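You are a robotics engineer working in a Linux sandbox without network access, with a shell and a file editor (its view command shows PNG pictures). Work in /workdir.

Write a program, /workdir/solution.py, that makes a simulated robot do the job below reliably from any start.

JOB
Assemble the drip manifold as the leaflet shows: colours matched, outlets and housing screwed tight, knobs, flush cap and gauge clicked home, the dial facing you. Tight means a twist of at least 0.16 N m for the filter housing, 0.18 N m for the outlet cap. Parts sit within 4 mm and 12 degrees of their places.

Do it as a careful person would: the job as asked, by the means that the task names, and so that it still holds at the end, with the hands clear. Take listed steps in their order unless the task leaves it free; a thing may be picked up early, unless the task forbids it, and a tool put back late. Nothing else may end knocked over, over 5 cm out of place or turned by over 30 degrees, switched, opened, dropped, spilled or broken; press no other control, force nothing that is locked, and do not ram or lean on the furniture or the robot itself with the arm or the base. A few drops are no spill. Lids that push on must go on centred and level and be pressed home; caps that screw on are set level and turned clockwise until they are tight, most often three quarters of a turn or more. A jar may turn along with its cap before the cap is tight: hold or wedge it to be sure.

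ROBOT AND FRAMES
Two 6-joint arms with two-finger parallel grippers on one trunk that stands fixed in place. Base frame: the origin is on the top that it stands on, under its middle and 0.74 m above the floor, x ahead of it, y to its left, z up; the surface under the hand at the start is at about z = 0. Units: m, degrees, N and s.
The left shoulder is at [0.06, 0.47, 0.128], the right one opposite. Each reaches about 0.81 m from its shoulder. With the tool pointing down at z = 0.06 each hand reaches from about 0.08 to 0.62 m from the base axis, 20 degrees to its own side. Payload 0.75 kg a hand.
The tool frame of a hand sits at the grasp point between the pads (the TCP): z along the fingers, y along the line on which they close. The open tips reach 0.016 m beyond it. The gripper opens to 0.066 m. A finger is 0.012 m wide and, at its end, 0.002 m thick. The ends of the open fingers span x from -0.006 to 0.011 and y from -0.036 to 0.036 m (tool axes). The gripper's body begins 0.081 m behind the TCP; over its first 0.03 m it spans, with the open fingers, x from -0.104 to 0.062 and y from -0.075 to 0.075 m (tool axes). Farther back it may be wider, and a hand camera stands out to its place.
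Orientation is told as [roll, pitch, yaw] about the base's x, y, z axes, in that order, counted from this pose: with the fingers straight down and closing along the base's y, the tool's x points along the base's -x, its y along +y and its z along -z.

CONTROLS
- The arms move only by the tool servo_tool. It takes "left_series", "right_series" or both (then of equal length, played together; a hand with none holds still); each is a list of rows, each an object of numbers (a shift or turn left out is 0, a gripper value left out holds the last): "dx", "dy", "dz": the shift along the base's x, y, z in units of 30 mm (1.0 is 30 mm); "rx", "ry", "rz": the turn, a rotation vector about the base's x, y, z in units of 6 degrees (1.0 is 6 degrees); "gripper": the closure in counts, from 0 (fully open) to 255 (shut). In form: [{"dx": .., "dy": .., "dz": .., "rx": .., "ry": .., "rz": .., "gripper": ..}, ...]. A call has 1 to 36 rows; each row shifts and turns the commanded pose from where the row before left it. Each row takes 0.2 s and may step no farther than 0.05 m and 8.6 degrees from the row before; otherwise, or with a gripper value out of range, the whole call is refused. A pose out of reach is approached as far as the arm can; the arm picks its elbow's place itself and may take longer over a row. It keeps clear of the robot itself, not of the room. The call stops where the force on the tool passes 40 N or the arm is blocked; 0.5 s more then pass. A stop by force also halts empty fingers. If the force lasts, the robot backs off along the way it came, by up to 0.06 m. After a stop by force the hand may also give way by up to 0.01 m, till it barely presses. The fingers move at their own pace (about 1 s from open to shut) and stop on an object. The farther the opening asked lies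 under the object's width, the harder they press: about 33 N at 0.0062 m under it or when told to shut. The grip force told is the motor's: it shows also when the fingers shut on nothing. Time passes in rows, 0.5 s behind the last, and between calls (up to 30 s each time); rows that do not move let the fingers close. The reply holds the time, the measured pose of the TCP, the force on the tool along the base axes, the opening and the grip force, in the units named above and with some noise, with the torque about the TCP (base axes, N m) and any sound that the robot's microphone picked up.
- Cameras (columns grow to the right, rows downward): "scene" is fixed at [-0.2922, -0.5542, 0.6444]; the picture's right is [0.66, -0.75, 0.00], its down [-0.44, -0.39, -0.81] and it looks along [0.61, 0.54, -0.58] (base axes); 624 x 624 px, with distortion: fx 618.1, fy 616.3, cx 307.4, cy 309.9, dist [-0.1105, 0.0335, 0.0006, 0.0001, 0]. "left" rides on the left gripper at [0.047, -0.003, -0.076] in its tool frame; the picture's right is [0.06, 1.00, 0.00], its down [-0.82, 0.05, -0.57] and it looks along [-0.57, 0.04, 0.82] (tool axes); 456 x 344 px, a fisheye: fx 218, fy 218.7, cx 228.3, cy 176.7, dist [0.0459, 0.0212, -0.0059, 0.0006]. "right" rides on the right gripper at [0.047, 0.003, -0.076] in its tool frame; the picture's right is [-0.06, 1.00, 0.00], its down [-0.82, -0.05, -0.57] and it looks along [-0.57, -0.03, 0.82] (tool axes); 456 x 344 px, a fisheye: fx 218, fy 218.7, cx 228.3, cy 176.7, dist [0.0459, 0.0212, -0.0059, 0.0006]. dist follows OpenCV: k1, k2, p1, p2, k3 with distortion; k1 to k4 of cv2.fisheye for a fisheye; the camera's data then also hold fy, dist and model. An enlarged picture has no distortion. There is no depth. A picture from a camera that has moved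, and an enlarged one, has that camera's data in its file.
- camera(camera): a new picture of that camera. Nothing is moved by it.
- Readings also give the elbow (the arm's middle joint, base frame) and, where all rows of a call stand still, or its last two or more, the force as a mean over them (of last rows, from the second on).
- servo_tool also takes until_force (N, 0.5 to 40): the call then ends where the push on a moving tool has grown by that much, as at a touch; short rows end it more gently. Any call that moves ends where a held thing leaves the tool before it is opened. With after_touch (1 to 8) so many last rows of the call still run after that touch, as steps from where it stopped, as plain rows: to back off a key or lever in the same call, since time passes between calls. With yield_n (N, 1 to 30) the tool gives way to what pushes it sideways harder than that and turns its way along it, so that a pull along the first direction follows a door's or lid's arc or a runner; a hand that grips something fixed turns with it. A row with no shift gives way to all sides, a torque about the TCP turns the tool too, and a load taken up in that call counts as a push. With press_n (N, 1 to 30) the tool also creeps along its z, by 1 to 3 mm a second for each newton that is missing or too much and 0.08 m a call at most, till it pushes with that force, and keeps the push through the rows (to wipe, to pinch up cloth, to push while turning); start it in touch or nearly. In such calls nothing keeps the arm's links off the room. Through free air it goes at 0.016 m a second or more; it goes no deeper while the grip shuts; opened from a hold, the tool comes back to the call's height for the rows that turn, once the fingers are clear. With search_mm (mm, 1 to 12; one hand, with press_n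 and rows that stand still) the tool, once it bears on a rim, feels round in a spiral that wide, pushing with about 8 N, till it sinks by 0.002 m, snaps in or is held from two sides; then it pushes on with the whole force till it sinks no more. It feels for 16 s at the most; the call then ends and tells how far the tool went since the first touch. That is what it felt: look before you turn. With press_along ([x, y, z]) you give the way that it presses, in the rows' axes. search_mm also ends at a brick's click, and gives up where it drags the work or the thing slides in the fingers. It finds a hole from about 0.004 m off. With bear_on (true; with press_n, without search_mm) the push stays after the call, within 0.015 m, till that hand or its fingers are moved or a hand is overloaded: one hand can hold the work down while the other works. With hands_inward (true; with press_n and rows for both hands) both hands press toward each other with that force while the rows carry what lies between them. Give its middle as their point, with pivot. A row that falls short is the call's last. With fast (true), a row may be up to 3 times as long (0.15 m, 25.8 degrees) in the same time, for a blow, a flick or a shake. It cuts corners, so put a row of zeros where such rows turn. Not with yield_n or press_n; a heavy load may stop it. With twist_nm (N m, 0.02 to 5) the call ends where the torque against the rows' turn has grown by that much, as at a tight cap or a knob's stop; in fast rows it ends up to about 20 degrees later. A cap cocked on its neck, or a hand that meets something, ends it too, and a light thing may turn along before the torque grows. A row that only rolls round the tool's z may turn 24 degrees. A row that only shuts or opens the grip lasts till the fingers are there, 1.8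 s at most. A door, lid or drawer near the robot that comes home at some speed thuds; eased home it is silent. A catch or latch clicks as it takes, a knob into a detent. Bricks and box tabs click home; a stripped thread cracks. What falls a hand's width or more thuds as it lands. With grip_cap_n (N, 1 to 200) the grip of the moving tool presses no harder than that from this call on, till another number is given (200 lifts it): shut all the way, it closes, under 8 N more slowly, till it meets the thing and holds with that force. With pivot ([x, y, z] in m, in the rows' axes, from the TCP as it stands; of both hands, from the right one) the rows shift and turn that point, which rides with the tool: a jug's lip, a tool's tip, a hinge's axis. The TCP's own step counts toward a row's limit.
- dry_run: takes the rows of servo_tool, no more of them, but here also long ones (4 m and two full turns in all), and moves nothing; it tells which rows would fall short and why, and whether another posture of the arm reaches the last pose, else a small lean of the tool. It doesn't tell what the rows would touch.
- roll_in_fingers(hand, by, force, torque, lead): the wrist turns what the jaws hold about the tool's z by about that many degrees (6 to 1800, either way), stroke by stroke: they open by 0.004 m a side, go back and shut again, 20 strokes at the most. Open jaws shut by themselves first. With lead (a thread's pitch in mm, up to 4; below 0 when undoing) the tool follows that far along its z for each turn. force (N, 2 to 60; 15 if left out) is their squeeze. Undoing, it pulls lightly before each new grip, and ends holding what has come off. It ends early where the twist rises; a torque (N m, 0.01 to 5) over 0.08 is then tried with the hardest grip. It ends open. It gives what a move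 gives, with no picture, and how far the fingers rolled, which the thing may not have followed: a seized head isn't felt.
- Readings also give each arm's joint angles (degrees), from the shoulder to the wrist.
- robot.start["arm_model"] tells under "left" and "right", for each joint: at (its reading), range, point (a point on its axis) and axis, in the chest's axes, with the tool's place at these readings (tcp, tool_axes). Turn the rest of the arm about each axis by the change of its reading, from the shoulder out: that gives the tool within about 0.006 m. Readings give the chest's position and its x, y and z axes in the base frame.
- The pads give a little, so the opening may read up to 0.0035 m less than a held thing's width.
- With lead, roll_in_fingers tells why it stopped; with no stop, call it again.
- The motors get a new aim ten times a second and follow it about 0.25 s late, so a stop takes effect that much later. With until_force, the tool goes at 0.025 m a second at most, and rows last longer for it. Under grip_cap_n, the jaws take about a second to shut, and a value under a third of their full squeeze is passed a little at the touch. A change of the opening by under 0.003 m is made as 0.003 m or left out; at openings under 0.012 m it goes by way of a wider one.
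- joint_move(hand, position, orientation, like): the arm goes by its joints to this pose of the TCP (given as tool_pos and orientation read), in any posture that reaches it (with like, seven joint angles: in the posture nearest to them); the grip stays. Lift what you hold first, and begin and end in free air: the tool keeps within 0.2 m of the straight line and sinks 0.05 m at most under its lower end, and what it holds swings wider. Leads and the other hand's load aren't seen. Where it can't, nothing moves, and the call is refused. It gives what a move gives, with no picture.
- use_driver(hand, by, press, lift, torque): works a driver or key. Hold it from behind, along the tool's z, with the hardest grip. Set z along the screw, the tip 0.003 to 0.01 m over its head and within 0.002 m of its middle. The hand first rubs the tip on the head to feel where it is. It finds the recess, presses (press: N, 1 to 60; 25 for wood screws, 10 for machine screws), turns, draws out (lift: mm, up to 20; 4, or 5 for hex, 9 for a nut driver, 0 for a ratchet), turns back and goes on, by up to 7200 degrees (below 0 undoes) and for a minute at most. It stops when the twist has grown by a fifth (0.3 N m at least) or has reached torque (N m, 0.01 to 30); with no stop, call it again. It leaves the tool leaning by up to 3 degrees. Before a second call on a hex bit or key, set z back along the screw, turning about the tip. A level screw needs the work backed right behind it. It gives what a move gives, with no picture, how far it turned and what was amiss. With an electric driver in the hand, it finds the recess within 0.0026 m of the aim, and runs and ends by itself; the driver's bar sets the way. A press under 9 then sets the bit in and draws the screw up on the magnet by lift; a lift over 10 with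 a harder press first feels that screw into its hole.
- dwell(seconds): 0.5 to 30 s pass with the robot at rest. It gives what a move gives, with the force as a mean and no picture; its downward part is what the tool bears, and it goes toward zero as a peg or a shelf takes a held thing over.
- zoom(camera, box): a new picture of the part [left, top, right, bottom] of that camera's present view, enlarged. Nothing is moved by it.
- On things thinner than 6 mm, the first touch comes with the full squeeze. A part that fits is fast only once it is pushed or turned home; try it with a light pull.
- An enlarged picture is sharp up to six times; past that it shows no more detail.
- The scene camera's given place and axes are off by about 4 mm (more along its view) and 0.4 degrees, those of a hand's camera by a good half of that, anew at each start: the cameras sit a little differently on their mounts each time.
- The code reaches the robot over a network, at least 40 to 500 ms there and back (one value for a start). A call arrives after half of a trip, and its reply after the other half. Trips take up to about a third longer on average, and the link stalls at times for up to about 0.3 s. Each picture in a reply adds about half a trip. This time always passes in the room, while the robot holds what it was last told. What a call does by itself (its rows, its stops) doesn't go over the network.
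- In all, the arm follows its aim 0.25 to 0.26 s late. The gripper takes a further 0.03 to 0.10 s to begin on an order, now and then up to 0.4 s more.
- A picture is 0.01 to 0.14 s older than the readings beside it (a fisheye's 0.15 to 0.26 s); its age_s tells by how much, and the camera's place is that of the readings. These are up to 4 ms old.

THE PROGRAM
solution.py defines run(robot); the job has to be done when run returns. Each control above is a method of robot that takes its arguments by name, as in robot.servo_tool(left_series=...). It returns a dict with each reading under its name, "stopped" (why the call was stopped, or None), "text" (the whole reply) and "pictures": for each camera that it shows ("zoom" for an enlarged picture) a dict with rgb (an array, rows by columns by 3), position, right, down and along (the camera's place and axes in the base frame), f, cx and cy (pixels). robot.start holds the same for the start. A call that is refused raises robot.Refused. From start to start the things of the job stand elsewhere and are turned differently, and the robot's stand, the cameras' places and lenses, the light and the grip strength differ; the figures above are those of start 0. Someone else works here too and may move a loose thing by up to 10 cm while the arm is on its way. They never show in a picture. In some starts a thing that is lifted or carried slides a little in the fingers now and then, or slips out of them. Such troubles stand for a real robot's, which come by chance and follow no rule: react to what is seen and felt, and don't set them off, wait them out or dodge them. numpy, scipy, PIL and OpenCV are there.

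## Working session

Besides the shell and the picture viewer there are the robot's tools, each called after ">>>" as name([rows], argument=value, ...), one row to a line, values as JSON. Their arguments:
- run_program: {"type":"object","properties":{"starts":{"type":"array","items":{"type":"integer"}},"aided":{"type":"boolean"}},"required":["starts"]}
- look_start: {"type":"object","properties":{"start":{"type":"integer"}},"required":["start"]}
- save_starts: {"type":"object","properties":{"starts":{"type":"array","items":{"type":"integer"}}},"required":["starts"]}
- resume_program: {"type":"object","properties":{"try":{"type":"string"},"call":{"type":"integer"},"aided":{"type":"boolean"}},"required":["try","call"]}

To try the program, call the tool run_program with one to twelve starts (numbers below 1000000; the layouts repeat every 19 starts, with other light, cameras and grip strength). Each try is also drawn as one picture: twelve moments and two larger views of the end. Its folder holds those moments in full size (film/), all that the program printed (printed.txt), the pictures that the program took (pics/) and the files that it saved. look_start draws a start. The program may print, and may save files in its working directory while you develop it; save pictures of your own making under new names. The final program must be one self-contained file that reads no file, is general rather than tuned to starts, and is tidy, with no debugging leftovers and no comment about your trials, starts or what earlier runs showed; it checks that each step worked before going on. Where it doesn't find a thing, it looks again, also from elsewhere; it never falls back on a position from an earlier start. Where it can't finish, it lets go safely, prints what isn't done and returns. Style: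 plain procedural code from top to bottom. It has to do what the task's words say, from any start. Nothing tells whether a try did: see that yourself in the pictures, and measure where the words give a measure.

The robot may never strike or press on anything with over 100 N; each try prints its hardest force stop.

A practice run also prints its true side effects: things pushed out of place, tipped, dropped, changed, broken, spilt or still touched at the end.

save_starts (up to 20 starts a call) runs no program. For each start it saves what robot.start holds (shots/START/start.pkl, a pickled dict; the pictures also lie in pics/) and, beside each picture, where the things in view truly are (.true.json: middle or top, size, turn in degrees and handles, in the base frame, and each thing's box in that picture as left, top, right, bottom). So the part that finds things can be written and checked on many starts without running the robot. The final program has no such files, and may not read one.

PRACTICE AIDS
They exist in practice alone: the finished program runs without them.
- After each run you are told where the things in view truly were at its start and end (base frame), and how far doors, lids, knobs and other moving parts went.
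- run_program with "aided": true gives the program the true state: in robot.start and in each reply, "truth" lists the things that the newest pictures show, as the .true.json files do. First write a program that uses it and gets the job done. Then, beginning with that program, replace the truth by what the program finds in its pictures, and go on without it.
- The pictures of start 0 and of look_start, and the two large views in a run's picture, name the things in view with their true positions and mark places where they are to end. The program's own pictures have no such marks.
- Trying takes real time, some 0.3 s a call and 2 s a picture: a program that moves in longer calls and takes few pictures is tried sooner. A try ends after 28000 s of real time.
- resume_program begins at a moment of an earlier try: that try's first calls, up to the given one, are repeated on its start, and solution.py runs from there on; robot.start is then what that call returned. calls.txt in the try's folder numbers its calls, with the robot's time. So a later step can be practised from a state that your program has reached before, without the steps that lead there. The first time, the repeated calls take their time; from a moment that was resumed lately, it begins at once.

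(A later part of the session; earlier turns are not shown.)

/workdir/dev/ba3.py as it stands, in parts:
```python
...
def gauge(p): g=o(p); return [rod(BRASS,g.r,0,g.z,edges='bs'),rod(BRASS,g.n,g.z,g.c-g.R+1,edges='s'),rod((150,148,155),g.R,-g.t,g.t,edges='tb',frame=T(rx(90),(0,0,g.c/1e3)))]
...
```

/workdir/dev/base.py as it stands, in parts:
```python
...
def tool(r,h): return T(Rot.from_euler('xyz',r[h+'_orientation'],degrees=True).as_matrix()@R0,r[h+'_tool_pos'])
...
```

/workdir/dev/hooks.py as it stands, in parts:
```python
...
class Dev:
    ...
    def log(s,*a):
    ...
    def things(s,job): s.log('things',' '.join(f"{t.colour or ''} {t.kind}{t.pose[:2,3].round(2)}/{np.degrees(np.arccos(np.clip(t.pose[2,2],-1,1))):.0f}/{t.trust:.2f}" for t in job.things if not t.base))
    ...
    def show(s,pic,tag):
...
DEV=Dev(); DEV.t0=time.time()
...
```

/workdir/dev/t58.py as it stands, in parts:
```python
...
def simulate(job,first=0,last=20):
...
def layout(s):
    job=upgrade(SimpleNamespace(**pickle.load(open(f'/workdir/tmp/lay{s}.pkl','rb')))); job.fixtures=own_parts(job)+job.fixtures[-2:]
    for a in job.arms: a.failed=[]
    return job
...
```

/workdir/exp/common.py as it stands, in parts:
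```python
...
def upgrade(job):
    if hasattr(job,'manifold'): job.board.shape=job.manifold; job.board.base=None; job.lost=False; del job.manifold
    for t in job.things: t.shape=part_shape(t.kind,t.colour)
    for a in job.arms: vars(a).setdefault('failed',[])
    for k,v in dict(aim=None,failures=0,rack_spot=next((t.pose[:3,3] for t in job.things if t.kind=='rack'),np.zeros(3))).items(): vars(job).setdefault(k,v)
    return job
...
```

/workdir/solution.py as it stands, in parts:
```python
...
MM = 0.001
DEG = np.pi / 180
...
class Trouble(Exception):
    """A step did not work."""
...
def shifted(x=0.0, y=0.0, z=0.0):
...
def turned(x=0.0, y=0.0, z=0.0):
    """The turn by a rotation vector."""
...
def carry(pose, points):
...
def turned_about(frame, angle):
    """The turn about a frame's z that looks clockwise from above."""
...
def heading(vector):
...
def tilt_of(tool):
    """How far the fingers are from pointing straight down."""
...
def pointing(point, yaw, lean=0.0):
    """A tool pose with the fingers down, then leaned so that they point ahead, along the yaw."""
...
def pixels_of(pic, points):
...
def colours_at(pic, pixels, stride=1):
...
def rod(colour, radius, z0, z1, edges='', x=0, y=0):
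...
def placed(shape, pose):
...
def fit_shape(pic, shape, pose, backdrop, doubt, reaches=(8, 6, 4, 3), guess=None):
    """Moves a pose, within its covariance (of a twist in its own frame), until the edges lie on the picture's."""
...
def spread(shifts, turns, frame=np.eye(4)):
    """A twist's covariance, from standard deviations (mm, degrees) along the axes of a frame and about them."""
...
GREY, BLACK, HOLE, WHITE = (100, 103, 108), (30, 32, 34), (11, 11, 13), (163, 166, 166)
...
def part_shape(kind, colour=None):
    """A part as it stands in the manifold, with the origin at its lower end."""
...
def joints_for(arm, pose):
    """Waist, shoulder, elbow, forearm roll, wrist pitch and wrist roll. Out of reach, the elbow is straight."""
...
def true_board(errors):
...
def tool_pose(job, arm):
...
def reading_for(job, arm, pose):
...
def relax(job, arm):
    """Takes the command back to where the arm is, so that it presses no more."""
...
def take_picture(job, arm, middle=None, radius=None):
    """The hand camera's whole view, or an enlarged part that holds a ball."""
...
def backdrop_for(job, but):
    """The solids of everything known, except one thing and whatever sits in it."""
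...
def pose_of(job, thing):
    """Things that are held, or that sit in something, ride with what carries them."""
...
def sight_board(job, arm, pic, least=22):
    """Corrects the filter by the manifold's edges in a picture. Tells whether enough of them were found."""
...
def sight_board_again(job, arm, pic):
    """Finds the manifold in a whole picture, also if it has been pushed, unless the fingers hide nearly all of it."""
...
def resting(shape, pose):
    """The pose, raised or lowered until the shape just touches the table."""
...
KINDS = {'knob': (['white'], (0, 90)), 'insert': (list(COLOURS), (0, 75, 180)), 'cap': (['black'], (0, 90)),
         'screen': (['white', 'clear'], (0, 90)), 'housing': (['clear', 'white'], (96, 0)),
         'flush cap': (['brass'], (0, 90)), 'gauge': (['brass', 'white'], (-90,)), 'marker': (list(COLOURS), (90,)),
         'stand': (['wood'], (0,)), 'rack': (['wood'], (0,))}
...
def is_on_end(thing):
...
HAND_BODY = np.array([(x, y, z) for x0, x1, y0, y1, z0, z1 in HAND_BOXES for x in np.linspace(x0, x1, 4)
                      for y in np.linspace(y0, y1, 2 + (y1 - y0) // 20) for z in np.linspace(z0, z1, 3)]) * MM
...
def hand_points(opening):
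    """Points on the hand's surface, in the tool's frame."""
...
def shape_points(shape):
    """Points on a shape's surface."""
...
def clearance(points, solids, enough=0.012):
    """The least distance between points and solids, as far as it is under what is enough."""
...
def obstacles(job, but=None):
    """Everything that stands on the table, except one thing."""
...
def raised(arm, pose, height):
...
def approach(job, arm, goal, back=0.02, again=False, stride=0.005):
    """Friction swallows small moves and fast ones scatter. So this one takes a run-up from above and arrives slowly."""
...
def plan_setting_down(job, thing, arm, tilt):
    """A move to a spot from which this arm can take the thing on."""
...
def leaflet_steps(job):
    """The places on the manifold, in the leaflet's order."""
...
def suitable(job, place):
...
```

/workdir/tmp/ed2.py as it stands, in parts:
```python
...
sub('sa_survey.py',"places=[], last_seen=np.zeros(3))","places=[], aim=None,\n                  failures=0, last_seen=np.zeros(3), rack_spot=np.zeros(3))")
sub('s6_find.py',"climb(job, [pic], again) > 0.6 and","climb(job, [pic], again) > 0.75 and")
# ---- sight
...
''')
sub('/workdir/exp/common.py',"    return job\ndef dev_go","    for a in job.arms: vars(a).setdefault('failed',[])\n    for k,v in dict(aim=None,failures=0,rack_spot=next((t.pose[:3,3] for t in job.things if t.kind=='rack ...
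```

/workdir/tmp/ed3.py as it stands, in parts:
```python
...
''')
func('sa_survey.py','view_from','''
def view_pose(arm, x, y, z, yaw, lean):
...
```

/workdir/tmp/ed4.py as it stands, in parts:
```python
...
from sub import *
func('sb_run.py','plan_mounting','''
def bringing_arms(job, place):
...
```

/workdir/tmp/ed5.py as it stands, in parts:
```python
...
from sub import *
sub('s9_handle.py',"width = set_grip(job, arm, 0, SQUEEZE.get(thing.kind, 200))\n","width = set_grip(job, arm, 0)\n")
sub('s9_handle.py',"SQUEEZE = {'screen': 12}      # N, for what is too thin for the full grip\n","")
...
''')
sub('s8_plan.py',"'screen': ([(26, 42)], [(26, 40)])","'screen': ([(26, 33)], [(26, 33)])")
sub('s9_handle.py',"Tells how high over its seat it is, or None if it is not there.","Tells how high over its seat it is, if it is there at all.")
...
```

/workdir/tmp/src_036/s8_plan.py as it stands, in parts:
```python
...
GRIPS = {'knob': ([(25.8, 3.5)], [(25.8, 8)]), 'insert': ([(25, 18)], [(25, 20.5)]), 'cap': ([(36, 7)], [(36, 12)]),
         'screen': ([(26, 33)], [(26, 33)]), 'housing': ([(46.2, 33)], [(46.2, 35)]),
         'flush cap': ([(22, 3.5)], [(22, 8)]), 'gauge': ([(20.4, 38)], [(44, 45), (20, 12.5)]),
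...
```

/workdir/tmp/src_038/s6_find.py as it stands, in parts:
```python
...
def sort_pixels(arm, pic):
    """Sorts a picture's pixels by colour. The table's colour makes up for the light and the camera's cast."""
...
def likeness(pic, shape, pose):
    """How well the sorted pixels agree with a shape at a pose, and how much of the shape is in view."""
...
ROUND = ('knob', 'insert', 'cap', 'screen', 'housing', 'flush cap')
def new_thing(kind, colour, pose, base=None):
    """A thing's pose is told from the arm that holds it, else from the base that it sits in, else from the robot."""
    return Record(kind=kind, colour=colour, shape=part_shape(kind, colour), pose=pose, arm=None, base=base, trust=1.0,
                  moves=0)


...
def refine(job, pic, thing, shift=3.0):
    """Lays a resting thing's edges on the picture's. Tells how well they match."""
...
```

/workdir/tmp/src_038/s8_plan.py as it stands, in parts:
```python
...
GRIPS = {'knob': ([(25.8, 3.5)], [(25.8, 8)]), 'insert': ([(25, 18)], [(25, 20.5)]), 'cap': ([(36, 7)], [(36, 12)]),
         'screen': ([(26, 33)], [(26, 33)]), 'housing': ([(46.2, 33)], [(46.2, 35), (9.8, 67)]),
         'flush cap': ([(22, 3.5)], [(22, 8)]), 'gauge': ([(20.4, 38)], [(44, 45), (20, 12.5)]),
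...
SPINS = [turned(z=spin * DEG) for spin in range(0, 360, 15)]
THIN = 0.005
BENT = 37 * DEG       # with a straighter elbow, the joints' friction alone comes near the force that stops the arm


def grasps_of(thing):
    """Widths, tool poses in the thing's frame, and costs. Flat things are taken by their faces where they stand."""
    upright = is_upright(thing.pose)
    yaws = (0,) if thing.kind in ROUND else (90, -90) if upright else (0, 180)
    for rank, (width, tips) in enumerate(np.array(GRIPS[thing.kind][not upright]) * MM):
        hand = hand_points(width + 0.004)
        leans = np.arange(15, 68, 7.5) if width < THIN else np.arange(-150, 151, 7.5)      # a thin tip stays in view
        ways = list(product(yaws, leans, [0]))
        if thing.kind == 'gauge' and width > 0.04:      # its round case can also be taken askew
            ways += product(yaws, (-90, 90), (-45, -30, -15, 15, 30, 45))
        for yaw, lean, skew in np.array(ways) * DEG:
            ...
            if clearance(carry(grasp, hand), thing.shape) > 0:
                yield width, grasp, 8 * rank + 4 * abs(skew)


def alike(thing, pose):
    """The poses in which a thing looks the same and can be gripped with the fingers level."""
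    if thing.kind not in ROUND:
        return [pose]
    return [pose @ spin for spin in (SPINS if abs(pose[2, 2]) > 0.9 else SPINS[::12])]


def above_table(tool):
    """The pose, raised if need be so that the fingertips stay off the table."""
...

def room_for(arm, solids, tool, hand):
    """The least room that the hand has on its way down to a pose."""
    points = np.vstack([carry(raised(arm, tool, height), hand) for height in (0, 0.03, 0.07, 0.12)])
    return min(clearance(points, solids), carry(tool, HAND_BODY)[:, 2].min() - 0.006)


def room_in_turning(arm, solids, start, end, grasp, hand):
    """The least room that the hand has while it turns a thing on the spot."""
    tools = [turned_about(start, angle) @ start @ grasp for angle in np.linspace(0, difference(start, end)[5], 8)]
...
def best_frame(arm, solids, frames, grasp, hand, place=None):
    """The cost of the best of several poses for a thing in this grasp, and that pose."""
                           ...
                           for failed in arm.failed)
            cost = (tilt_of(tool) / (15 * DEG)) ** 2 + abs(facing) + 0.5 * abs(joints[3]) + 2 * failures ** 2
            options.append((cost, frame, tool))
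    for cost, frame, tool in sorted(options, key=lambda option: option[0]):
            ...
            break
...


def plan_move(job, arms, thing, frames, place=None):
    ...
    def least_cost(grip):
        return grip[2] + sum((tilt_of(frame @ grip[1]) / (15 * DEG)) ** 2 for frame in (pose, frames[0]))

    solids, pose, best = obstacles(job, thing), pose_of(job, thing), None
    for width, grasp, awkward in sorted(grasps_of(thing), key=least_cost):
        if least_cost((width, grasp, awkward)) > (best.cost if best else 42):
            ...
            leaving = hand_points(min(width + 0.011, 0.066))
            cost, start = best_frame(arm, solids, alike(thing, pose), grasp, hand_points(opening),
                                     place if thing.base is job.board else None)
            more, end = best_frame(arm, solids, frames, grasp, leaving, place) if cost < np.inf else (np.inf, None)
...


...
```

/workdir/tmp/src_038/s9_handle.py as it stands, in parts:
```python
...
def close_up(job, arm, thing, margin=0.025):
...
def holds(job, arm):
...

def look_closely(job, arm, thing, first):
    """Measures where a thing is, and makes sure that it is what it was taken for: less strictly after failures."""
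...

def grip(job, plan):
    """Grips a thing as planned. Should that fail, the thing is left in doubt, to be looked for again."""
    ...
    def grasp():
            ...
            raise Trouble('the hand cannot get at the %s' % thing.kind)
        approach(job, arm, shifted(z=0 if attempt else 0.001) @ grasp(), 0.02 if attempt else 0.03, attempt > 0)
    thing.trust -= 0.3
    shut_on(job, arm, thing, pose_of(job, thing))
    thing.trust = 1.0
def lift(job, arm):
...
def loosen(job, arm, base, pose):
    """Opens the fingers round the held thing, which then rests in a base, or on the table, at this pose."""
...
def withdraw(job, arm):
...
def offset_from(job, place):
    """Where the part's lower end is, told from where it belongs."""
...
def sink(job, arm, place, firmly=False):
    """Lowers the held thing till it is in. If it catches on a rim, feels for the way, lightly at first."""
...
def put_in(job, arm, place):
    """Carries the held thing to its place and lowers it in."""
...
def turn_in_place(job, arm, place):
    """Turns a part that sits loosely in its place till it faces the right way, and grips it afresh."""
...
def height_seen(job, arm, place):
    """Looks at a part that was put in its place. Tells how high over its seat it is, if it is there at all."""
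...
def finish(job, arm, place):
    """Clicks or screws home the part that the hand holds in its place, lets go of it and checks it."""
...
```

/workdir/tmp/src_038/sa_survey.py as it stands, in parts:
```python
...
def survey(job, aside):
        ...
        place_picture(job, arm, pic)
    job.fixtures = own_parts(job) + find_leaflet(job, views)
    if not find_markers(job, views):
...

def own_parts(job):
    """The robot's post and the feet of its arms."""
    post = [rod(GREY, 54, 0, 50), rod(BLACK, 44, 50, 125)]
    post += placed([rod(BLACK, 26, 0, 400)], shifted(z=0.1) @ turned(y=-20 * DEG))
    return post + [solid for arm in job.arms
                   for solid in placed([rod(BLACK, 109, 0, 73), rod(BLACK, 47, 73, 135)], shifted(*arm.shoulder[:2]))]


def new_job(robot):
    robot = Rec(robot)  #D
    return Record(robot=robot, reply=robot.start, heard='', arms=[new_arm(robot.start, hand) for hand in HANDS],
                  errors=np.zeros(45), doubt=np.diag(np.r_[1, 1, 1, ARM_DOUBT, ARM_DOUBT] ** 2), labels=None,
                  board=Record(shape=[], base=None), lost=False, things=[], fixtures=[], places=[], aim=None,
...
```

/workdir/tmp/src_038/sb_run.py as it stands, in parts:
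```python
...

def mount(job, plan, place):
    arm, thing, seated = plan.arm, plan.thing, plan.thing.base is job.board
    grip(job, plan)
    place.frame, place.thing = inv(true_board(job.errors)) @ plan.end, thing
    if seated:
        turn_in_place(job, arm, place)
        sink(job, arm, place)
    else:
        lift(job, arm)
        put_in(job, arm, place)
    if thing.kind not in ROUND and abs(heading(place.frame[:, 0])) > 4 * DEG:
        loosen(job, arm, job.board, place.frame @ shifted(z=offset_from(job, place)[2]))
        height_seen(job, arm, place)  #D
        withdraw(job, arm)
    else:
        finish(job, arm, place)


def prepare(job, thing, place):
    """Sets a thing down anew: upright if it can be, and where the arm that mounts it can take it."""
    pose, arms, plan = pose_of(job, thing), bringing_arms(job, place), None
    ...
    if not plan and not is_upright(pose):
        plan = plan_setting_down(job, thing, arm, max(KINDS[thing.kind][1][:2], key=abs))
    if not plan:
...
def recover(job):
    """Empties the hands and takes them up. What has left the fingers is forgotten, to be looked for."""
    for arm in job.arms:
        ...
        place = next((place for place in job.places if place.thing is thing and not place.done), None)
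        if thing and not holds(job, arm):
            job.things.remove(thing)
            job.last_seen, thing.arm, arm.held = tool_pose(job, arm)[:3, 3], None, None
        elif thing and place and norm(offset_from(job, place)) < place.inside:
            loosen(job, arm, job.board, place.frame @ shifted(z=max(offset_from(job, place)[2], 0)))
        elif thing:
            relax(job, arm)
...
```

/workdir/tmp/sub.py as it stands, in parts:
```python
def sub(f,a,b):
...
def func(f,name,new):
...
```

```bash
cd /workdir; cat > tmp/ed.py <<'E'
import sys; sys.path.insert(0,'/workdir/tmp')
from sub import *
sub('s8_plan.py',"'housing': ([(46.2, 33)], [(46.2, 35), (9.8, 67)]),","'housing': ([(46.2, 33)], [(46.2, 35)]),")
func('s8_plan.py','alike','''
def alike(thing, pose):
    """The poses in which a thing looks the same and can be gripped with the fingers level, or nearly so."""
    if thing.kind not in ROUND:
        return [pose]
    frames = [pose @ spin for spin in SPINS]
    return frames if abs(pose[2, 2]) > 0.9 else [frame for frame in frames if abs(frame[2, 1]) < 0.55]
''')
func('s8_plan.py','room_for','''
def room_for(arm, solids, tool, hand):
    """The least room that the hand has on its way down to a pose."""
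    if carry(tool, hand)[:, 2].min() < -0.002:
        return 0.0
    points = np.vstack([carry(raised(arm, tool, height), hand) for height in (0, 0.03, 0.07, 0.12)])
    return min(clearance(points, solids), carry(tool, HAND_BODY)[:, 2].min() - 0.006)
''')
sub('s8_plan.py',"""            cost = (tilt_of(tool) / (15 * DEG)) ** 2 + abs(facing) + 0.5 * abs(joints[3]) + 2 * failures ** 2
""","""            leaning = (tilt_of(tool) / (15 * DEG)) ** 2 * (1 + max(joints[2] - FOLDED, 0) / (10 * DEG))
            cost = leaning + abs(facing) + 0.5 * abs(joints[3]) + 2 * failures ** 2
""")
sub('s8_plan.py',"""BENT = 37 * DEG       # with a straighter elbow, the joints' friction alone comes near the force that stops the arm
""","""BENT = 37 * DEG       # with a straighter elbow, the joints' friction alone comes near the force that stops the arm
FOLDED = 130 * DEG    # with an elbow bent further, the arm is stiff against the table and unsteady when it leans
""")
sub('s8_plan.py',"""        return grip[2] + sum((tilt_of(frame @ grip[1]) / (15 * DEG)) ** 2 for frame in (pose, frames[0]))

    solids, pose, best = obstacles(job, thing), pose_of(job, thing), None
""","""        tilts = min(tilt_of(start @ grip[1]) for start in starts), tilt_of(frames[0] @ grip[1])
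        return grip[2] + (norm(tilts) / (15 * DEG)) ** 2

    solids, starts, best = obstacles(job, thing), alike(thing, pose_of(job, thing)), None
""")
sub('s8_plan.py',"""best_frame(arm, solids, alike(thing, pose), grasp, hand_points(opening),
                                     place if""","""best_frame(arm, solids, starts, grasp, hand_points(opening),
                                     place if""")
sub('s8_plan.py',"""                yield width, grasp, 8 * rank + 4 * abs(skew)""","""                low_camera = thing.kind in ROUND and not upright and lean < 0
                yield width, grasp, 8 * rank + 4 * abs(skew) + 6 * low_camera""")
func('sa_survey.py','own_parts','''
def own_parts(job):
    """The robot's post and the feet of its arms. An arm keeps clear of its foot by its own, wrong, readings."""
    solids = [rod(GREY, 54, 0, 50), rod(BLACK, 44, 50, 125)]
    solids += placed([rod(BLACK, 26, 0, 400)], shifted(z=0.1) @ turned(y=-20 * DEG))
    for arm in job.arms:
        foot = shifted(*arm.shoulder[:2])
        beside = foot @ pointing((0.15, 0, 0.04), 0)
        error = max(beside[0, 3] - reading_for(job, arm, beside)[0, 3], 0) / MM
        solids += placed([rod(BLACK, 114 + error, 0, 78), rod(BLACK, 49, 78, 135)], foot)
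    return solids
''')
func('s9_handle.py','look_closely','''
def read_gauge(job, pic, gauge):
    """A lying gauge's round case matches at any yaw and on either face. So this seeks its stem, and the dial's print."""
    case = shifted(*carry(gauge.pose, (0, 0, 0.045)))
    doubt, backdrop = spread(1, (0.7, 0.7, 6), inv(gauge.pose) @ case), backdrop_for(job, gauge)
    fits = {yaw: fit_shape(pic, gauge.shape, turned_about(case, yaw) @ gauge.pose, backdrop, doubt, (12, 8, 5, 3))
            for yaw in np.arange(-40, 41, 10) * DEG}
    gauge.pose = fits[max(fits, key=lambda yaw: fits[yaw].count * fits[yaw].match * (1 - abs(yaw) / 20))].pose
    grid = np.moveaxis(np.mgrid[10:11, -13:13:0.5, 32:58:0.5], 0, -1)[0] * MM
    face = colours_at(pic, pixels_of(pic, carry(gauge.pose, grid)))[..., 1]
    gauge.flipped = (face < 0.6 * cv2.morphologyEx(face, cv2.MORPH_CLOSE, np.ones((13, 13)))).mean() > 0.025
    DEV.log('gauge flipped', gauge.flipped)  #D


def look_closely(job, arm, thing, first):
    """Measures where a thing is, and makes sure that it is what it was taken for: less strictly after failures."""
    pic = close_up(job, arm, thing, 0.05 if thing.base else 0.025)
    DEV.case(job, arm, pic, 'look ' + thing.kind, i=job.things.index(thing))  #D
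    if thing.base is job.board:
        return sight_board(job, arm, pic) or sight_board_again(job, arm, take_picture(job, arm))
    match, lenience = refine(job, pic, thing.base or thing, 3 if first else 2), 0.93 ** job.failures
    if first and thing.kind == 'gauge':
        read_gauge(job, pic, thing)
    sort_pixels(arm, pic)
    value, seen = likeness(pic, thing.shape, pose_of(job, thing))
    DEV.show(pic, 'look ' + thing.kind); DEV.log('look', match, 'likeness', value, seen)  #D
    wanted = 0.4 if thing.base else 0.72 if first else 0.58
    if first and match < 0.25 * lenience or seen > 0.3 and value < wanted * lenience:
        raise Trouble('what was taken for the %s does not look like it' % thing.kind)
''')
sub('s6_find.py',"""trust=1.0,
                  moves=0)""","""trust=1.0,
                  moves=0, flipped=False)""")
sub('s9_handle.py',"""        approach(job, arm, shifted(z=0 if attempt else 0.001) @ grasp(), 0.02 if attempt else 0.03, attempt > 0)
    thing.trust -= 0.3
""","""        above = 0 if attempt else 0.0035 if joints_for(arm, grasp())[2] > FOLDED else 0.001
        approach(job, arm, shifted(z=above) @ grasp(), 0.02 if attempt else 0.03, attempt > 0)
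    if job.reply[arm.hand + '_ft_force'][2] > 13:      # the fingertips lean on the table
        relax(job, arm)
    thing.trust -= 0.3
""")
func('sb_run.py','mount','''
def mount(job, plan, place):
    """Takes a part to its place, or takes hold of it there, and makes it fast unless it has yet to be turned."""
    arm, thing, seated = plan.arm, plan.thing, plan.thing.base is job.board
    grip(job, plan)
    place.frame, place.thing = inv(true_board(job.errors)) @ plan.end, thing
    if not seated:
        lift(job, arm)
        put_in(job, arm, place)
    elif thing.kind not in ROUND:
        turn_in_place(job, arm, place)
        sink(job, arm, place)
    if thing.kind in ROUND or abs(heading(place.frame[:, 0])) < 4 * DEG:
        return finish(job, arm, place)
    rest = shifted(z=offset_from(job, place)[2]) @ turned(z=np.pi * thing.flipped)
    loosen(job, arm, job.board, place.frame @ rest)
    thing.flipped = False
    height_seen(job, arm, place)  #D
    withdraw(job, arm)
''')
sub('sb_run.py',"""        if thing and not holds(job, arm):
            job.things.remove(thing)
            job.last_seen, thing.arm, arm.held = tool_pose(job, arm)[:3, 3], None, None
        elif thing and place and norm(offset_from(job, place)) < place.inside:
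            loosen(job, arm, job.board, place.frame @ shifted(z=max(offset_from(job, place)[2], 0)))
""","""        if thing and place and norm(offset_from(job, place)) < (place.inside if holds(job, arm) else 0.02):
            loosen(job, arm, job.board, place.frame @ shifted(z=np.clip(offset_from(job, place)[2], 0, place.inside)))
        elif thing and not holds(job, arm):
            job.things.remove(thing)
            job.last_seen, thing.arm, arm.held = tool_pose(job, arm)[:3, 3], None, None
""")
sub('sb_run.py',"What has left the fingers is forgotten, to be looked for.","What has left the fingers away from its place is forgotten.")
sub('/workdir/exp/common.py',"    for t in job.things: t.shape=part_shape(t.kind,t.colour)","    for t in job.things: t.shape=part_shape(t.kind,t.colour); vars(t).setdefault('flipped',False)")
E
python tmp/ed.py && python build.py dev solution.py exp/common.py && cd dev && (timeout 500 python t58.py 0 0 > ../tmp/o0.txt & timeout 500 python t58.py 1 0 > ../tmp/o1.txt; wait; sort -n ../tmp/o0.txt ../tmp/o1.txt | sed 's/|mar.*//')
```

```text
0 24 |kno l/0/0/3 |kno r/7/7/3 |kno r/8/8/3 |kno r/0/0/3 |ins l/8/8/8 |ins r/8/8/7 |ins r/7/7/7 |ins l*/0/0/0 r/7/7/7 |cap l/8/8/4 (120) |cap r/0/0/1 (290) |cap r/0/0/1 (290) |cap l*/0/0/0 r/0/0/1 (290) |scr l/0/0/0 |hou l*/36/60/24 l/0/0/1 (290) |flu l/0/0/11 |gau l*/0/0/3 l/38/52/24 (90) l/7/7/12 (0) 
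1 21 |kno r/0/0/3 |kno r/0/0/3 |kno r/8/8/4 |kno r/0/0/3 |ins l*/0/0/0 r/8/8/7 |ins l*/0/0/0 r/7/7/7 |ins r/7/7/7 |ins r/15/15/8 |cap r/15/15/6 (130) |cap r/0/0/1 (300) |cap r/0/0/1 (290) |cap r/15/15/3 (280) |scr l/0/0/0 |hou l*/39/60/28 l/0/0/1 (290) |flu l/0/0/11 |gau l/45/45/21 (90) l/15/15/18 (-0) 
2 18 |kno r/15/15/4 |kno r/0/0/3 |kno r/0/0/3 |kno r/7/7/4 |ins l/23/23/10 |ins r/8/8/7 |ins r/7/7/7 |ins l*/0/0/0 r/7/7/7 |cap l/23/23/11 (100) |cap r/15/15/5 (130) |cap r/7/7/2 (300) |cap r/30/30/10 (190) |scr l/8/8/1 |hou l*/44/52/24 l/0/0/1 (290) |flu l/0/0/11 |gau l/38/52/23 (90) l/8/8/15 (-0) 
3 19 |kno l/0/0/3 |kno r/0/0/3 |kno r/0/0/3 |kno r/0/0/3 |ins l/15/15/8 |ins l*/0/0/0 r/8/8/7 |ins r/8/8/7 |ins r/7/7/7 |cap l/15/15/8 (120) |cap r/15/15/5 (130) |cap r/0/0/1 (290) |cap l*/0/0/0 r/0/0/1 (300) |scr l/0/0/0 |hou l*/39/60/26 l/0/0/1 (300) |flu l/0/0/11 |gau r/38/52/20 (-80) l/0/0/6 (-0) 
4 18 |kno l/8/8/3 |kno r/0/0/3 |kno r/0/0/3 |kno r/8/8/3 |ins l/15/15/8 |ins r/8/8/7 |ins r/7/7/7 |ins r/7/7/7 |cap l/23/23/9 (100) |cap r/15/15/5 (130) |cap r/0/0/1 (290) |cap r/0/0/1 (290) |scr l/0/0/0 |hou l*/44/52/23 l/0/0/1 (300) |flu l/0/0/11 |gau l*/0/0/0 l/45/45/21 (90) l/8/8/15 (0) 
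5 19 |kno l/0/0/3 |kno l/8/8/3 |kno r/0/0/3 |kno r/0/0/3 |ins l/8/8/7 |ins l/15/15/8 |ins r/8/8/7 |ins r/7/7/7 |cap l/0/0/1 (290) |cap l/15/15/8 (90) |cap r/8/8/4 (130) |cap r/8/8/2 (290) |scr l/0/0/0 |hou l*/39/60/28 l/0/0/1 (290) |flu l/0/0/10 |gau l/45/45/29 (90) l/7/7/12 (-0) 
6 20 |kno l/8/8/3 |kno r/0/0/3 |kno r/0/0/3 |kno r/0/0/3 |ins l/15/15/8 |ins l/15/15/8 |ins r/8/8/7 |ins l*/0/0/0 r/7/7/7 |cap l/0/0/1 (300) |cap r/15/15/5 (130) |cap r/0/0/1 (300) |cap r/0/0/1 (290) |scr l/0/0/0 |hou l*/39/60/26 l/0/0/0 (300) |flu l/0/0/11 |gau l*/0/0/4 l/38/52/24 (90) l/7/7/12 (-0) 
7 17 |kno l/8/8/3 |kno r/0/0/3 |kno r/8/8/3 |kno r/0/0/3 |ins l/15/15/8 |ins l*/0/0/0 r/8/8/7 |ins r/7/7/7 |ins r/7/7/7 |cap l/23/23/10 (100) |cap r/8/8/5 (110) |cap r/0/0/1 (290) |cap r/0/0/1 (290) |scr l/0/0/0 |hou l*/36/60/24 l/0/0/0 (300) |flu l/0/0/10 |gau l/30/60/25 (90) l/8/8/15 (-0) 
8 25 |kno l/0/0/3 |kno r/0/0/3 |kno r/0/0/3 |kno r/0/0/3 |ins l/7/7/7 |ins l/8/8/7 |ins r/8/8/7 |ins l*/0/0/0 r/7/7/7 |cap l/0/0/1 (290) |cap r/8/8/5 (110) |cap r/0/0/1 (300) |cap r/0/0/1 (290) |scr l/0/0/0 |hou l*/36/60/25 l/0/0/0 (290) |flu l/0/0/11 |gau l*/8/8/1 l/45/45/21 (90) l/7/7/12 (-0) 
9 14 |kno l/8/8/3 |kno r/0/0/3 |kno r/0/0/3 |kno r/8/7/4 |ins l/15/15/8 |ins r/30/30/14 |ins r/7/7/7 |ins l*/0/0/0 r/7/7/7 |cap l/23/23/10 (100) |cap r/8/8/4 (120) |cap r/0/0/1 (290) |cap r/0/0/1 (290) |scr l/0/0/0 |hou l*/46/52/24 l/0/0/1 (300) |flu l/0/0/11 |gau l/30/60/26 (90) l/8/8/15 (0) 
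10 19 |kno l/15/15/4 |kno r/0/0/3 |kno r/0/0/3 |kno r/0/0/3 |ins l/15/15/8 |ins r/30/30/14 |ins r/8/8/7 |ins r/7/7/7 |cap l/23/23/10 (100) |cap r/8/8/5 (110) |cap r/0/0/1 (290) |cap r/0/0/1 (290) |scr l/0/0/0 |hou l*/44/52/23 l/0/0/0 (300) |flu l*/38/52/32 l/0/0/11 |gau l/45/45/21 (90) l/8/8/15 (-0) 
11 27 |kno l/8/8/3 |kno r/0/0/3 |kno r/0/0/3 |kno r/0/0/3 |ins l/8/8/7 |ins l/23/23/10 |ins r/15/15/8 |ins l*/0/0/0 r/7/7/7 |cap l/8/8/3 (150) |cap r/7/7/6 (100) |cap r/0/0/1 (290) |cap r/0/0/1 (300) |scr l/0/0/0 |hou l*/46/60/28 l/0/0/1 (290) |flu l/0/0/11 |gau l*/0/0/3 l/38/52/24 (90) l/7/7/12 (0) 
12 20 |kno r/0/0/3 |kno r/0/0/3 |kno r/0/0/3 |kno r/0/0/3 |ins r/8/8/7 |ins r/15/15/8 |ins r/0/0/7 |ins r/7/7/7 |cap r/8/8/4 (130) |cap r/0/0/2 (300) |cap r/0/0/1 (290) |cap r/23/23/6 (280) |scr l/8/8/1 |hou l*/36/60/25 l/15/15/4 (140) |flu l/8/8/12 |gau l*/0/0/0 r/38/52/21 (-80) r/23/23/8 (-0) 
13 20 |kno l/8/8/3 |kno r/0/0/3 |kno r/8/8/5 |kno r/0/0/3 |ins l/15/15/8 |ins r/8/8/7 |ins r/7/7/7 |ins r/7/7/7 |cap l/23/23/11 (90) |cap r/15/15/5 (130) |cap r/0/0/1 (300) |cap r/0/0/1 (290) |scr l/0/0/0 |hou l*/44/52/23 l/0/0/0 (300) |flu l/0/0/10 |gau l*/0/0/1 l/45/45/21 (90) l/8/8/15 (-0) 
14 21 |kno l/8/8/3 |kno r/8/8/5 |kno r/0/0/3 |kno r/0/0/4 |ins l/23/23/10 |ins l*/0/0/0 r/8/8/7 |ins r/7/7/7 |ins l*/0/0/0 r/7/7/7 |cap l/23/23/10 (90) |cap r/8/8/5 (100) |cap r/0/0/1 (290) |cap r/0/0/1 (290) |scr l/0/0/0 |hou l*/44/52/23 l/0/0/1 (300) |flu l/0/0/10 |gau l*/0/0/4 l/45/45/25 (90) l/8/8/15 (0) 
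15 15 |kno l/0/0/3 |kno r/8/8/3 |kno r/0/0/3 |kno r/8/8/3 |ins l/8/8/7 |ins l/22/22/11 |ins r/8/8/7 |ins l*/0/0/0 r/7/7/7 |cap l/8/8/4 (130) |cap r/23/23/9 (100) |cap r/8/8/3 (150) |cap r/23/23/6 (220) |scr l/0/0/0 |hou l*/44/52/23 l/0/0/1 (290) |flu l/0/0/10 |gau l/30/60/26 (90) l/7/7/12 (-0) 
16 21 |kno r/15/15/4 |kno r/0/0/3 |kno r/15/15/5 |kno r/0/0/3 |ins l/15/15/8 |ins r/8/8/7 |ins r/7/7/7 |ins r/7/7/7 |cap l/23/23/11 (100) |cap r/15/15/5 (140) |cap r/0/0/1 (290) |cap r/23/23/6 (290) |scr l/0/0/0 |hou l*/46/60/29 l/0/0/0 (300) |flu l/0/0/10 |gau l/45/45/21 (90) l/8/8/15 (-0) 
17 15 |kno l/8/8/3 |kno r/0/0/3 |kno r/0/0/3 |kno r/0/0/3 |ins l/15/15/8 |ins r/15/15/8 |ins r/7/7/7 |ins r/15/15/8 |cap l/23/23/9 (110) |cap r/15/15/6 (120) |cap r/0/0/1 (290) |cap r/0/0/2 (300) |scr l/0/0/0 |hou l*/44/52/24 l/0/0/0 (300) |flu l/0/0/10 |gau l/45/45/21 (90) l/8/8/15 (-0) 
18 18 |kno l/0/0/3 |kno r/8/8/3 |kno r/0/0/3 |kno r/15/15/4 |ins r*/0/0/0 l/8/8/7 |ins r/15/15/8 |ins l*/0/0/0 r/8/8/7 |ins r/7/7/7 |cap l/8/8/4 (120) |cap r/23/23/11 (90) |cap r/8/8/4 (130) |cap r/15/15/4 (240) |scr l/0/0/0 |hou l*/44/52/23 l/0/0/1 (290) |flu l/0/0/11 |gau l*/0/0/1 l/45/45/21 (90) l/7/7/12 (0) 
```

```bash
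cd /workdir; cat > tmp/ed.py <<'E'
import sys; sys.path.insert(0,'/workdir/tmp')
from sub import *
sub('s8_plan.py',"cost = leaning + abs(facing) + 0.5","cost = leaning + 20 * abs(tool[2, 1]) + abs(facing) + 0.5")
E
python tmp/ed.py && python build.py dev solution.py exp/common.py; sed -i "1s|.*|import sys|" dev/t60.py; cat > dev/t65.py <<'E'
from t58 import *
# every kind in every rest, at several spots: can it be brought home?
rng=np.random.default_rng(int(sys.argv[1]))
steps={'knob':2,'insert':5,'cap':9,'screen':12,'housing':13,'flush cap':14}
for kind,k in list(steps.items())[int(sys.argv[1])%2::2]:
  for tilt in KINDS[kind][1][1:]:
    for trial in range(5):
        job=layout(rng.integers(19)); places=leaflet_steps(job)
        for p in places[:k]:
            t=suitable(job,p)[0]; t.base=job.board; t.pose=p.frame
        p=places[k]; ts=suitable(job,p); t=ts[0]; job.things=[x for x in job.things if x not in ts]
        rest=resting(t.shape,turned(y=tilt*DEG)); P=shape_points(t.shape); solids=obstacles(job)
        while 1:
            t.pose=shifted(rng.uniform(.1,.45),rng.uniform(-.35,.45))@turned(z=rng.uniform(0,6.3))@rest
            if clearance(carry(t.pose,P),solids,.03)>.015: break
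        job.things.append(t); p0=t.pose[:2,3].copy()
        solution.leaflet_steps=lambda job:[p]; import t58; t58.leaflet_steps=lambda job:[p]
        t0=time.time(); print(kind,tilt,p0,simulate(job),round(time.time()-t0),flush=True)
E
cd dev;  (timeout 550 python t65.py 0 > ../tmp/o0.txt & timeout 550 python t65.py 1 > ../tmp/o1.txt; wait; cat ../tmp/o0.txt ../tmp/o1.txt)
```

```text
knob 90 [ 0.19 -0.32] |kno r*/0/0/0 r*/45/45/30 r/0/0/3 7
knob 90 [0.38 0.38] |kno l*/45/45/31 r/0/0/3 2
knob 90 [0.29 0.4 ] |kno l*/45/45/30 r/0/0/3 2
knob 90 [ 0.11 -0.25] |kno r*/0/0/2 l*/45/45/30 r/0/0/3 4
knob 90 [ 0.32 -0.04] |kno r*/0/0/2 r*/45/45/31 r/0/0/3 9
cap 90 [0.44 0.2 ] |cap l*/0/0/1 r*/45/45/22 r/0/0/1 (300) 6
cap 90 [ 0.24 -0.24] |cap r*/38/52/34 r/23/23/11 (100) 5
cap 90 [ 0.28 -0.1 ] |cap l*/45/45/22 r/15/15/5 (130) 1
cap 90 [0.21 0.13] |cap l*/40/52/33 r/15/15/5 (130) 5
cap 90 [ 0.32 -0.28] |cap r*/0/0/2 r*/45/45/22 r/8/8/6 (100) 9
housing 0 [0.18 0.35] |hou l/0/0/0 (300) 0
housing 0 [ 0.22 -0.23] |hou r*/0/0/0 l/0/0/0 (300) 0
housing 0 [ 0.18 -0.31] |hou r*/0/0/0 l/0/0/0 (300) 0
housing 0 [ 0.17 -0.28] |hou r*/0/0/0 l/0/0/1 (290) 0
housing 0 [ 0.23 -0.27] |hou r*/0/0/0 l/0/0/0 (300) 0
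insert 75 [ 0.21 -0.01] |ins r*/23/52/22 r/8/8/7 11
insert 75 [0.24 0.09] |ins l*/30/45/19 r/8/8/7 1
insert 75 [0.21 0.01] |ins l*/30/45/16 r/8/8/7 1
insert 75 [ 0.24 -0.19] |ins l*/37/38/14 r/8/8/7 1
insert 75 [0.2  0.04] |ins r*/30/45/21 r/8/8/7 2
insert 180 [0.44 0.23] |ins LOOK LOOK LOOK LOOK LOOK LOOK LOOK LOOK FAIL 98
insert 180 [0.19 0.32] |ins LOOK LOOK LOOK LOOK LOOK LOOK LOOK LOOK FAIL 57
insert 180 [0.13 0.33] |ins LOOK LOOK LOOK LOOK LOOK LOOK LOOK LOOK FAIL 73
insert 180 [ 0.27 -0.13] |ins LOOK LOOK LOOK LOOK LOOK LOOK LOOK LOOK FAIL 105
insert 180 [ 0.2  -0.18] |ins LOOK LOOK LOOK LOOK LOOK LOOK LOOK LOOK FAIL 61
screen 90 [0.11 0.19] |scr l*/38/52/21 l/0/0/0 0
screen 90 [0.39 0.36] |scr l*/38/52/22 l/0/0/0 0
screen 90 [0.12 0.31] |scr l*/30/0/17 l*/38/52/20 l/0/0/0 4
screen 90 [ 0.23 -0.1 ] |scr r*/40/52/28 l/0/0/0 0
screen 90 [ 0.24 -0.35] |scr r*/38/52/21 l/0/0/0 0
flush cap 90 [ 0.25 -0.27] |flu LOOK LOOK LOOK LOOK LOOK LOOK LOOK LOOK FAIL 82
flush cap 90 [0.22 0.08] |flu l*/38/52/34 l/0/0/11 5
flush cap 90 [ 0.13 -0.14] |flu r*/40/52/44 l/0/0/10 4
```

```bash
cd /workdir; cat > tmp/ed.py <<'E'
import sys; sys.path.insert(0,'/workdir/tmp')
from sub import *
sub('sb_run.py',"plan = plan_setting_down(job, thing, arm, max(KINDS[thing.kind][1][:2], key=abs))","plan = plan_setting_down(job, thing, arm, 90 if is_on_end(thing) else max(KINDS[thing.kind][1][:2], key=abs))")
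E
python tmp/ed.py && python build.py dev solution.py exp/common.py; awk '/STEP 8/,/TROUBLE the cap left/' runs/038_start51/dev.txt | cut -c1-190 | grep -vE "board|things" | tail -50; python dev/lg.py 038_start51 left 334 341
```

```text
#258 dip [ 0.79  0.08 10.6 ] aim 7.99 t 434.00 F [-9.3 12.6  3.5] T [-0.16  0.04  0.04] open 33.80 32.50
#259 dip [ 1.26 -0.56  6.66] aim 1.99 t 435.10 F [-4.9  7.8  6.9] T [-0.33  0.   -0.1 ] open 33.80 32.80
#259 sunk [ 1.26 -0.56  6.66] t 435.10 F [-4.9  7.8  6.9] T [-0.33  0.   -0.1 ] open 33.80 32.80
#259 strokes -10.00 80.00
#260 stroke 79.34 total 79.34 [ 0.4  -2.59  5.61]  t 438.90 F [-15.53  14.56  -2.44] T [ 0.02 -0.24  0.17] open 33.80 32.80
#264 regrip [ 0.84  0.84 -1.  ] [ 0.04 -0.46 -0.  ]
#265 shut t 445.30 F [-12.11  21.15  -1.51] T [-0.56  0.01 -0.2 ] open 34.30 33.30
#266 stroke 90.16 total 169.51 [-0.56 -0.01  4.49]  t 449.20 F [-19.77  19.13   0.  ] T [-0.04 -0.43  0.13] open 34.30 33.10
#270 regrip [ 0.94  0.06 -1.52] [ 1.4  -0.77 -0.01]
#271 shut t 455.80 F [-10.73  17.59  -0.49] T [-0.5  -0.03 -0.08] open 34.30 32.80
#272 stroke 90.57 total 260.07 [-0.4  -0.37  4.17]  t 459.90 F [-20.77  19.69  -0.29] T [ 0.03 -0.59  0.07] open 34.30 32.60
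#276 regrip [-3.61 -2.12 -4.2 ] [ 2.17 -0.62 -0.01]
#277 regrip [ 1.61 -0.25  4.01] [-0.4  -0.07  0.12]
#278 regrip [-0.88  0.58 -2.75] [0.56 0.36 0.12]
#279 shut t 470.90 F [-7.84 11.77  1.53] T [-0.44 -0.08 -0.23] open 34.30 32.90
#280 stroke 90.40 total 350.47 [-0.14  0.13  3.51]  t 475.10 F [-19.81  18.74  -0.35] T [-0.16 -0.62  0.11] open 34.30 33.70
#284 regrip [-2.87 -2.8  -2.31] [1.1  0.12 0.  ]
#285 regrip [ 0.72 -0.    2.17] [-0.31  0.01  0.08]
#286 shut t 483.70 F [-3.09  3.89  3.07] T [-0.3  -0.34 -0.18] open 33.80 32.80
#287 stroke 90.55 total 441.02 [-0.31 -0.67  3.28]  t 488.30 F [-19.88  18.14  -0.2 ] T [-0.23 -0.59  0.11] open 33.80 32.90
#291 regrip [-2.68 -1.94 -1.5 ] [0.28 0.58 0.  ]
#292 regrip [ 1.07 -0.63  2.94] [0.23 0.07 0.08]
#293 shut t 496.70 F [-3.77  4.29  2.49] T [-0.32 -0.01 -0.17] open 33.80 32.40
#294 stroke 89.89 total 530.91 [-0.01 -0.52  2.34]  t 500.90 F [-17.73  16.26   0.14] T [-0.16 -0.35  0.12] open 33.80 33.00
#298 regrip [ 2.17 -2.11  5.99] [ 1.16 -0.27 -0.  ]
#299 regrip [ 1.69  0.79 -0.09] [-0.01  0.21  0.04]
#300 shut t 509.80 F [-3.03  2.59  4.64] T [-0.08 -0.04  0.01] open 33.80 32.90
#301 stroke 90.44 total 621.36 [-0.   -0.2   2.06]  t 513.60 F [-19.53  18.76  -0.5 ] T [-0.17 -0.7   0.12] open 33.80 32.40
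#305 regrip [-0.55 -0.49 -2.61] [ 0.61 -0.03  0.  ]
#306 shut t 520.30 F [ 0.49 -0.18  3.02] T [0.13 0.33 0.12] open 34.60 32.90
#307 stroke 89.63 total 710.99 [ 0.15 -0.11  1.32]  t 523.80 F [-15.8   13.9   -0.13] T [-0.27 -0.28  0.16] open 34.30 32.20
#311 regrip [ 0.59  0.51 -2.76] [1.28 0.32 0.  ]
#312 shut t 530.10 F [-7.27 12.92 -0.79] T [-0.28 -0.32 -0.18] open 34.30 33.20
#313 stroke 90.51 total 801.50 [ 0.06 -0.2   1.18]  t 534.10 F [-18.92  17.19   0.27] T [-0.04 -0.46  0.11] open 34.30 33.00
#317 regrip [-2.58 -1.13 -7.66] [1.16 0.93 0.01]
#318 regrip [ 2.26 -0.27  1.04] [ 0.02 -0.2  -0.28]
#319 shut t 542.70 F [ 1.06 -4.01  6.96] T [0.05 0.39 0.11] open 33.80 33.00
#320 stroke 90.21 total 891.71 [-0.23  0.03  0.66]  t 545.90 F [-18.59  17.43  -0.49] T [-0.16 -0.42  0.04] open 33.80 33.00
#324 regrip [ 2.38 -0.59  4.63] [ 1.37 -0.97 -0.01]
#325 regrip [2.25 0.83 0.74] [-0.1   0.23  0.  ]
#326 shut t 554.70 F [-6.35  9.46  2.13] T [-0.52 -0.05 -0.22] open 33.80 33.20
#327 stroke 90.51 total 982.22 [-0.26 -0.41 -0.14]  t 558.90 F [-21.36  20.54   0.02] T [-0.14 -0.66  0.09] open 33.80 32.80
#331 regrip [ 1.12 -2.23  2.37] [ 1.07 -0.04  0.  ]
#332 shut t 565.00 F [-11.22  17.51  -1.  ] T [-0.18 -0.32 -0.15] open 33.80 32.70
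#333 stroke 90.29 total 1072.51 [ 0.05  0.15 -0.31]  t 569.20 F [-19.17  16.78  -0.2 ] T [-0.12 -0.63  0.13] open 33.30 33.50
#337 regrip [ 4.5  -1.4   2.36] [ 1.71 -0.18  0.  ]
#338 regrip [ 1.26 -0.19  3.45] [-0.11 -0.    0.05]
#339 shut t 578.50 F [-3.36  2.59  3.08] T [0.29 0.29 0.23] open 33.80 32.40
#340    reply: stopped in row 8 (left hand): the held thing left the tool; the commanded pose is now the measured one | heard None []
#340 TROUBLE the cap left the fingers
334 1 [ 0.2 -1.9 12.2] {} [444.8  18.3  85.3] [ -0.1 -18.8 -97.4] F [-17.1  15.5  -4.6] T [-0.23, -0.21, 0.09] 0.0333  
335 1 [0 0 0] {} [445.7  18.3  86. ] [  0.  -19.1 -97.5] F [-0.2  0.1 -1.9] T [0.33, 0.17, -0.09] 0.0473  
336 13 [-12.   -9.1  -7. ] {} [436.2   9.6  93.4] [  1.2 -24.7  -7.2] F [-12.4  19.3  -2.1] T [-0.31, -0.1, -0.11] 0.0473  
337 camera
338 9 [ 4.3  1.5 -2.8] {} [439.5   8.4  92.7] [  3.2 -24.7  -7.9] F [-8.6 13.2 -0.6] T [-0.22, -0.24, -0.15] 0.0473  
339 1 [0 0 0] {} [438.2   7.5  90.5] [  3.3 -24.6  -7.7] F [ 2.7 -7.4  6.8] T [0.29, 0.29, 0.23] 0.0338  
340 13 [ 5.7  8.7 -6.7] {'twist_nm': 0.25} [441.1  23.5  82.1] [  3.6 -18.6 -63.2] F [ 3.9 -4.1 -0.6] T [-0.25, -0.18, 0.01] 0.0 stopped in row 8 (left hand): the held thing left  
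341 1 [0 0 0] {} [439.6  22.2  81.1] [  3.3 -18.7 -62.9] F [ 3.4 -5.8  0.1] T [0.05, -0.09, 0.0] 0.0473  
```

```bash
cd /workdir; cp -r src tmp/src_039; cd dev; timeout 200 python - <<'E'
from t58 import *
for s in (16,8,5): print(s,simulate(layout(s),13,16))
E
```

```text
16 |hou l*/46/60/39 l/0/0/0 (300) |flu l/0/0/10 |gau l/45/45/21 (90) l/8/8/15 (-0)
8 |hou l*/36/60/25 l/0/0/0 (290) |flu l/0/0/11 |gau l*/8/8/1 l/45/45/21 (90) l/7/7/12 (-0)
5 |hou l*/36/60/32 l/0/0/1 (290) |flu l/0/0/10 |gau l/45/45/29 (90) l/7/7/12 (-0)
```

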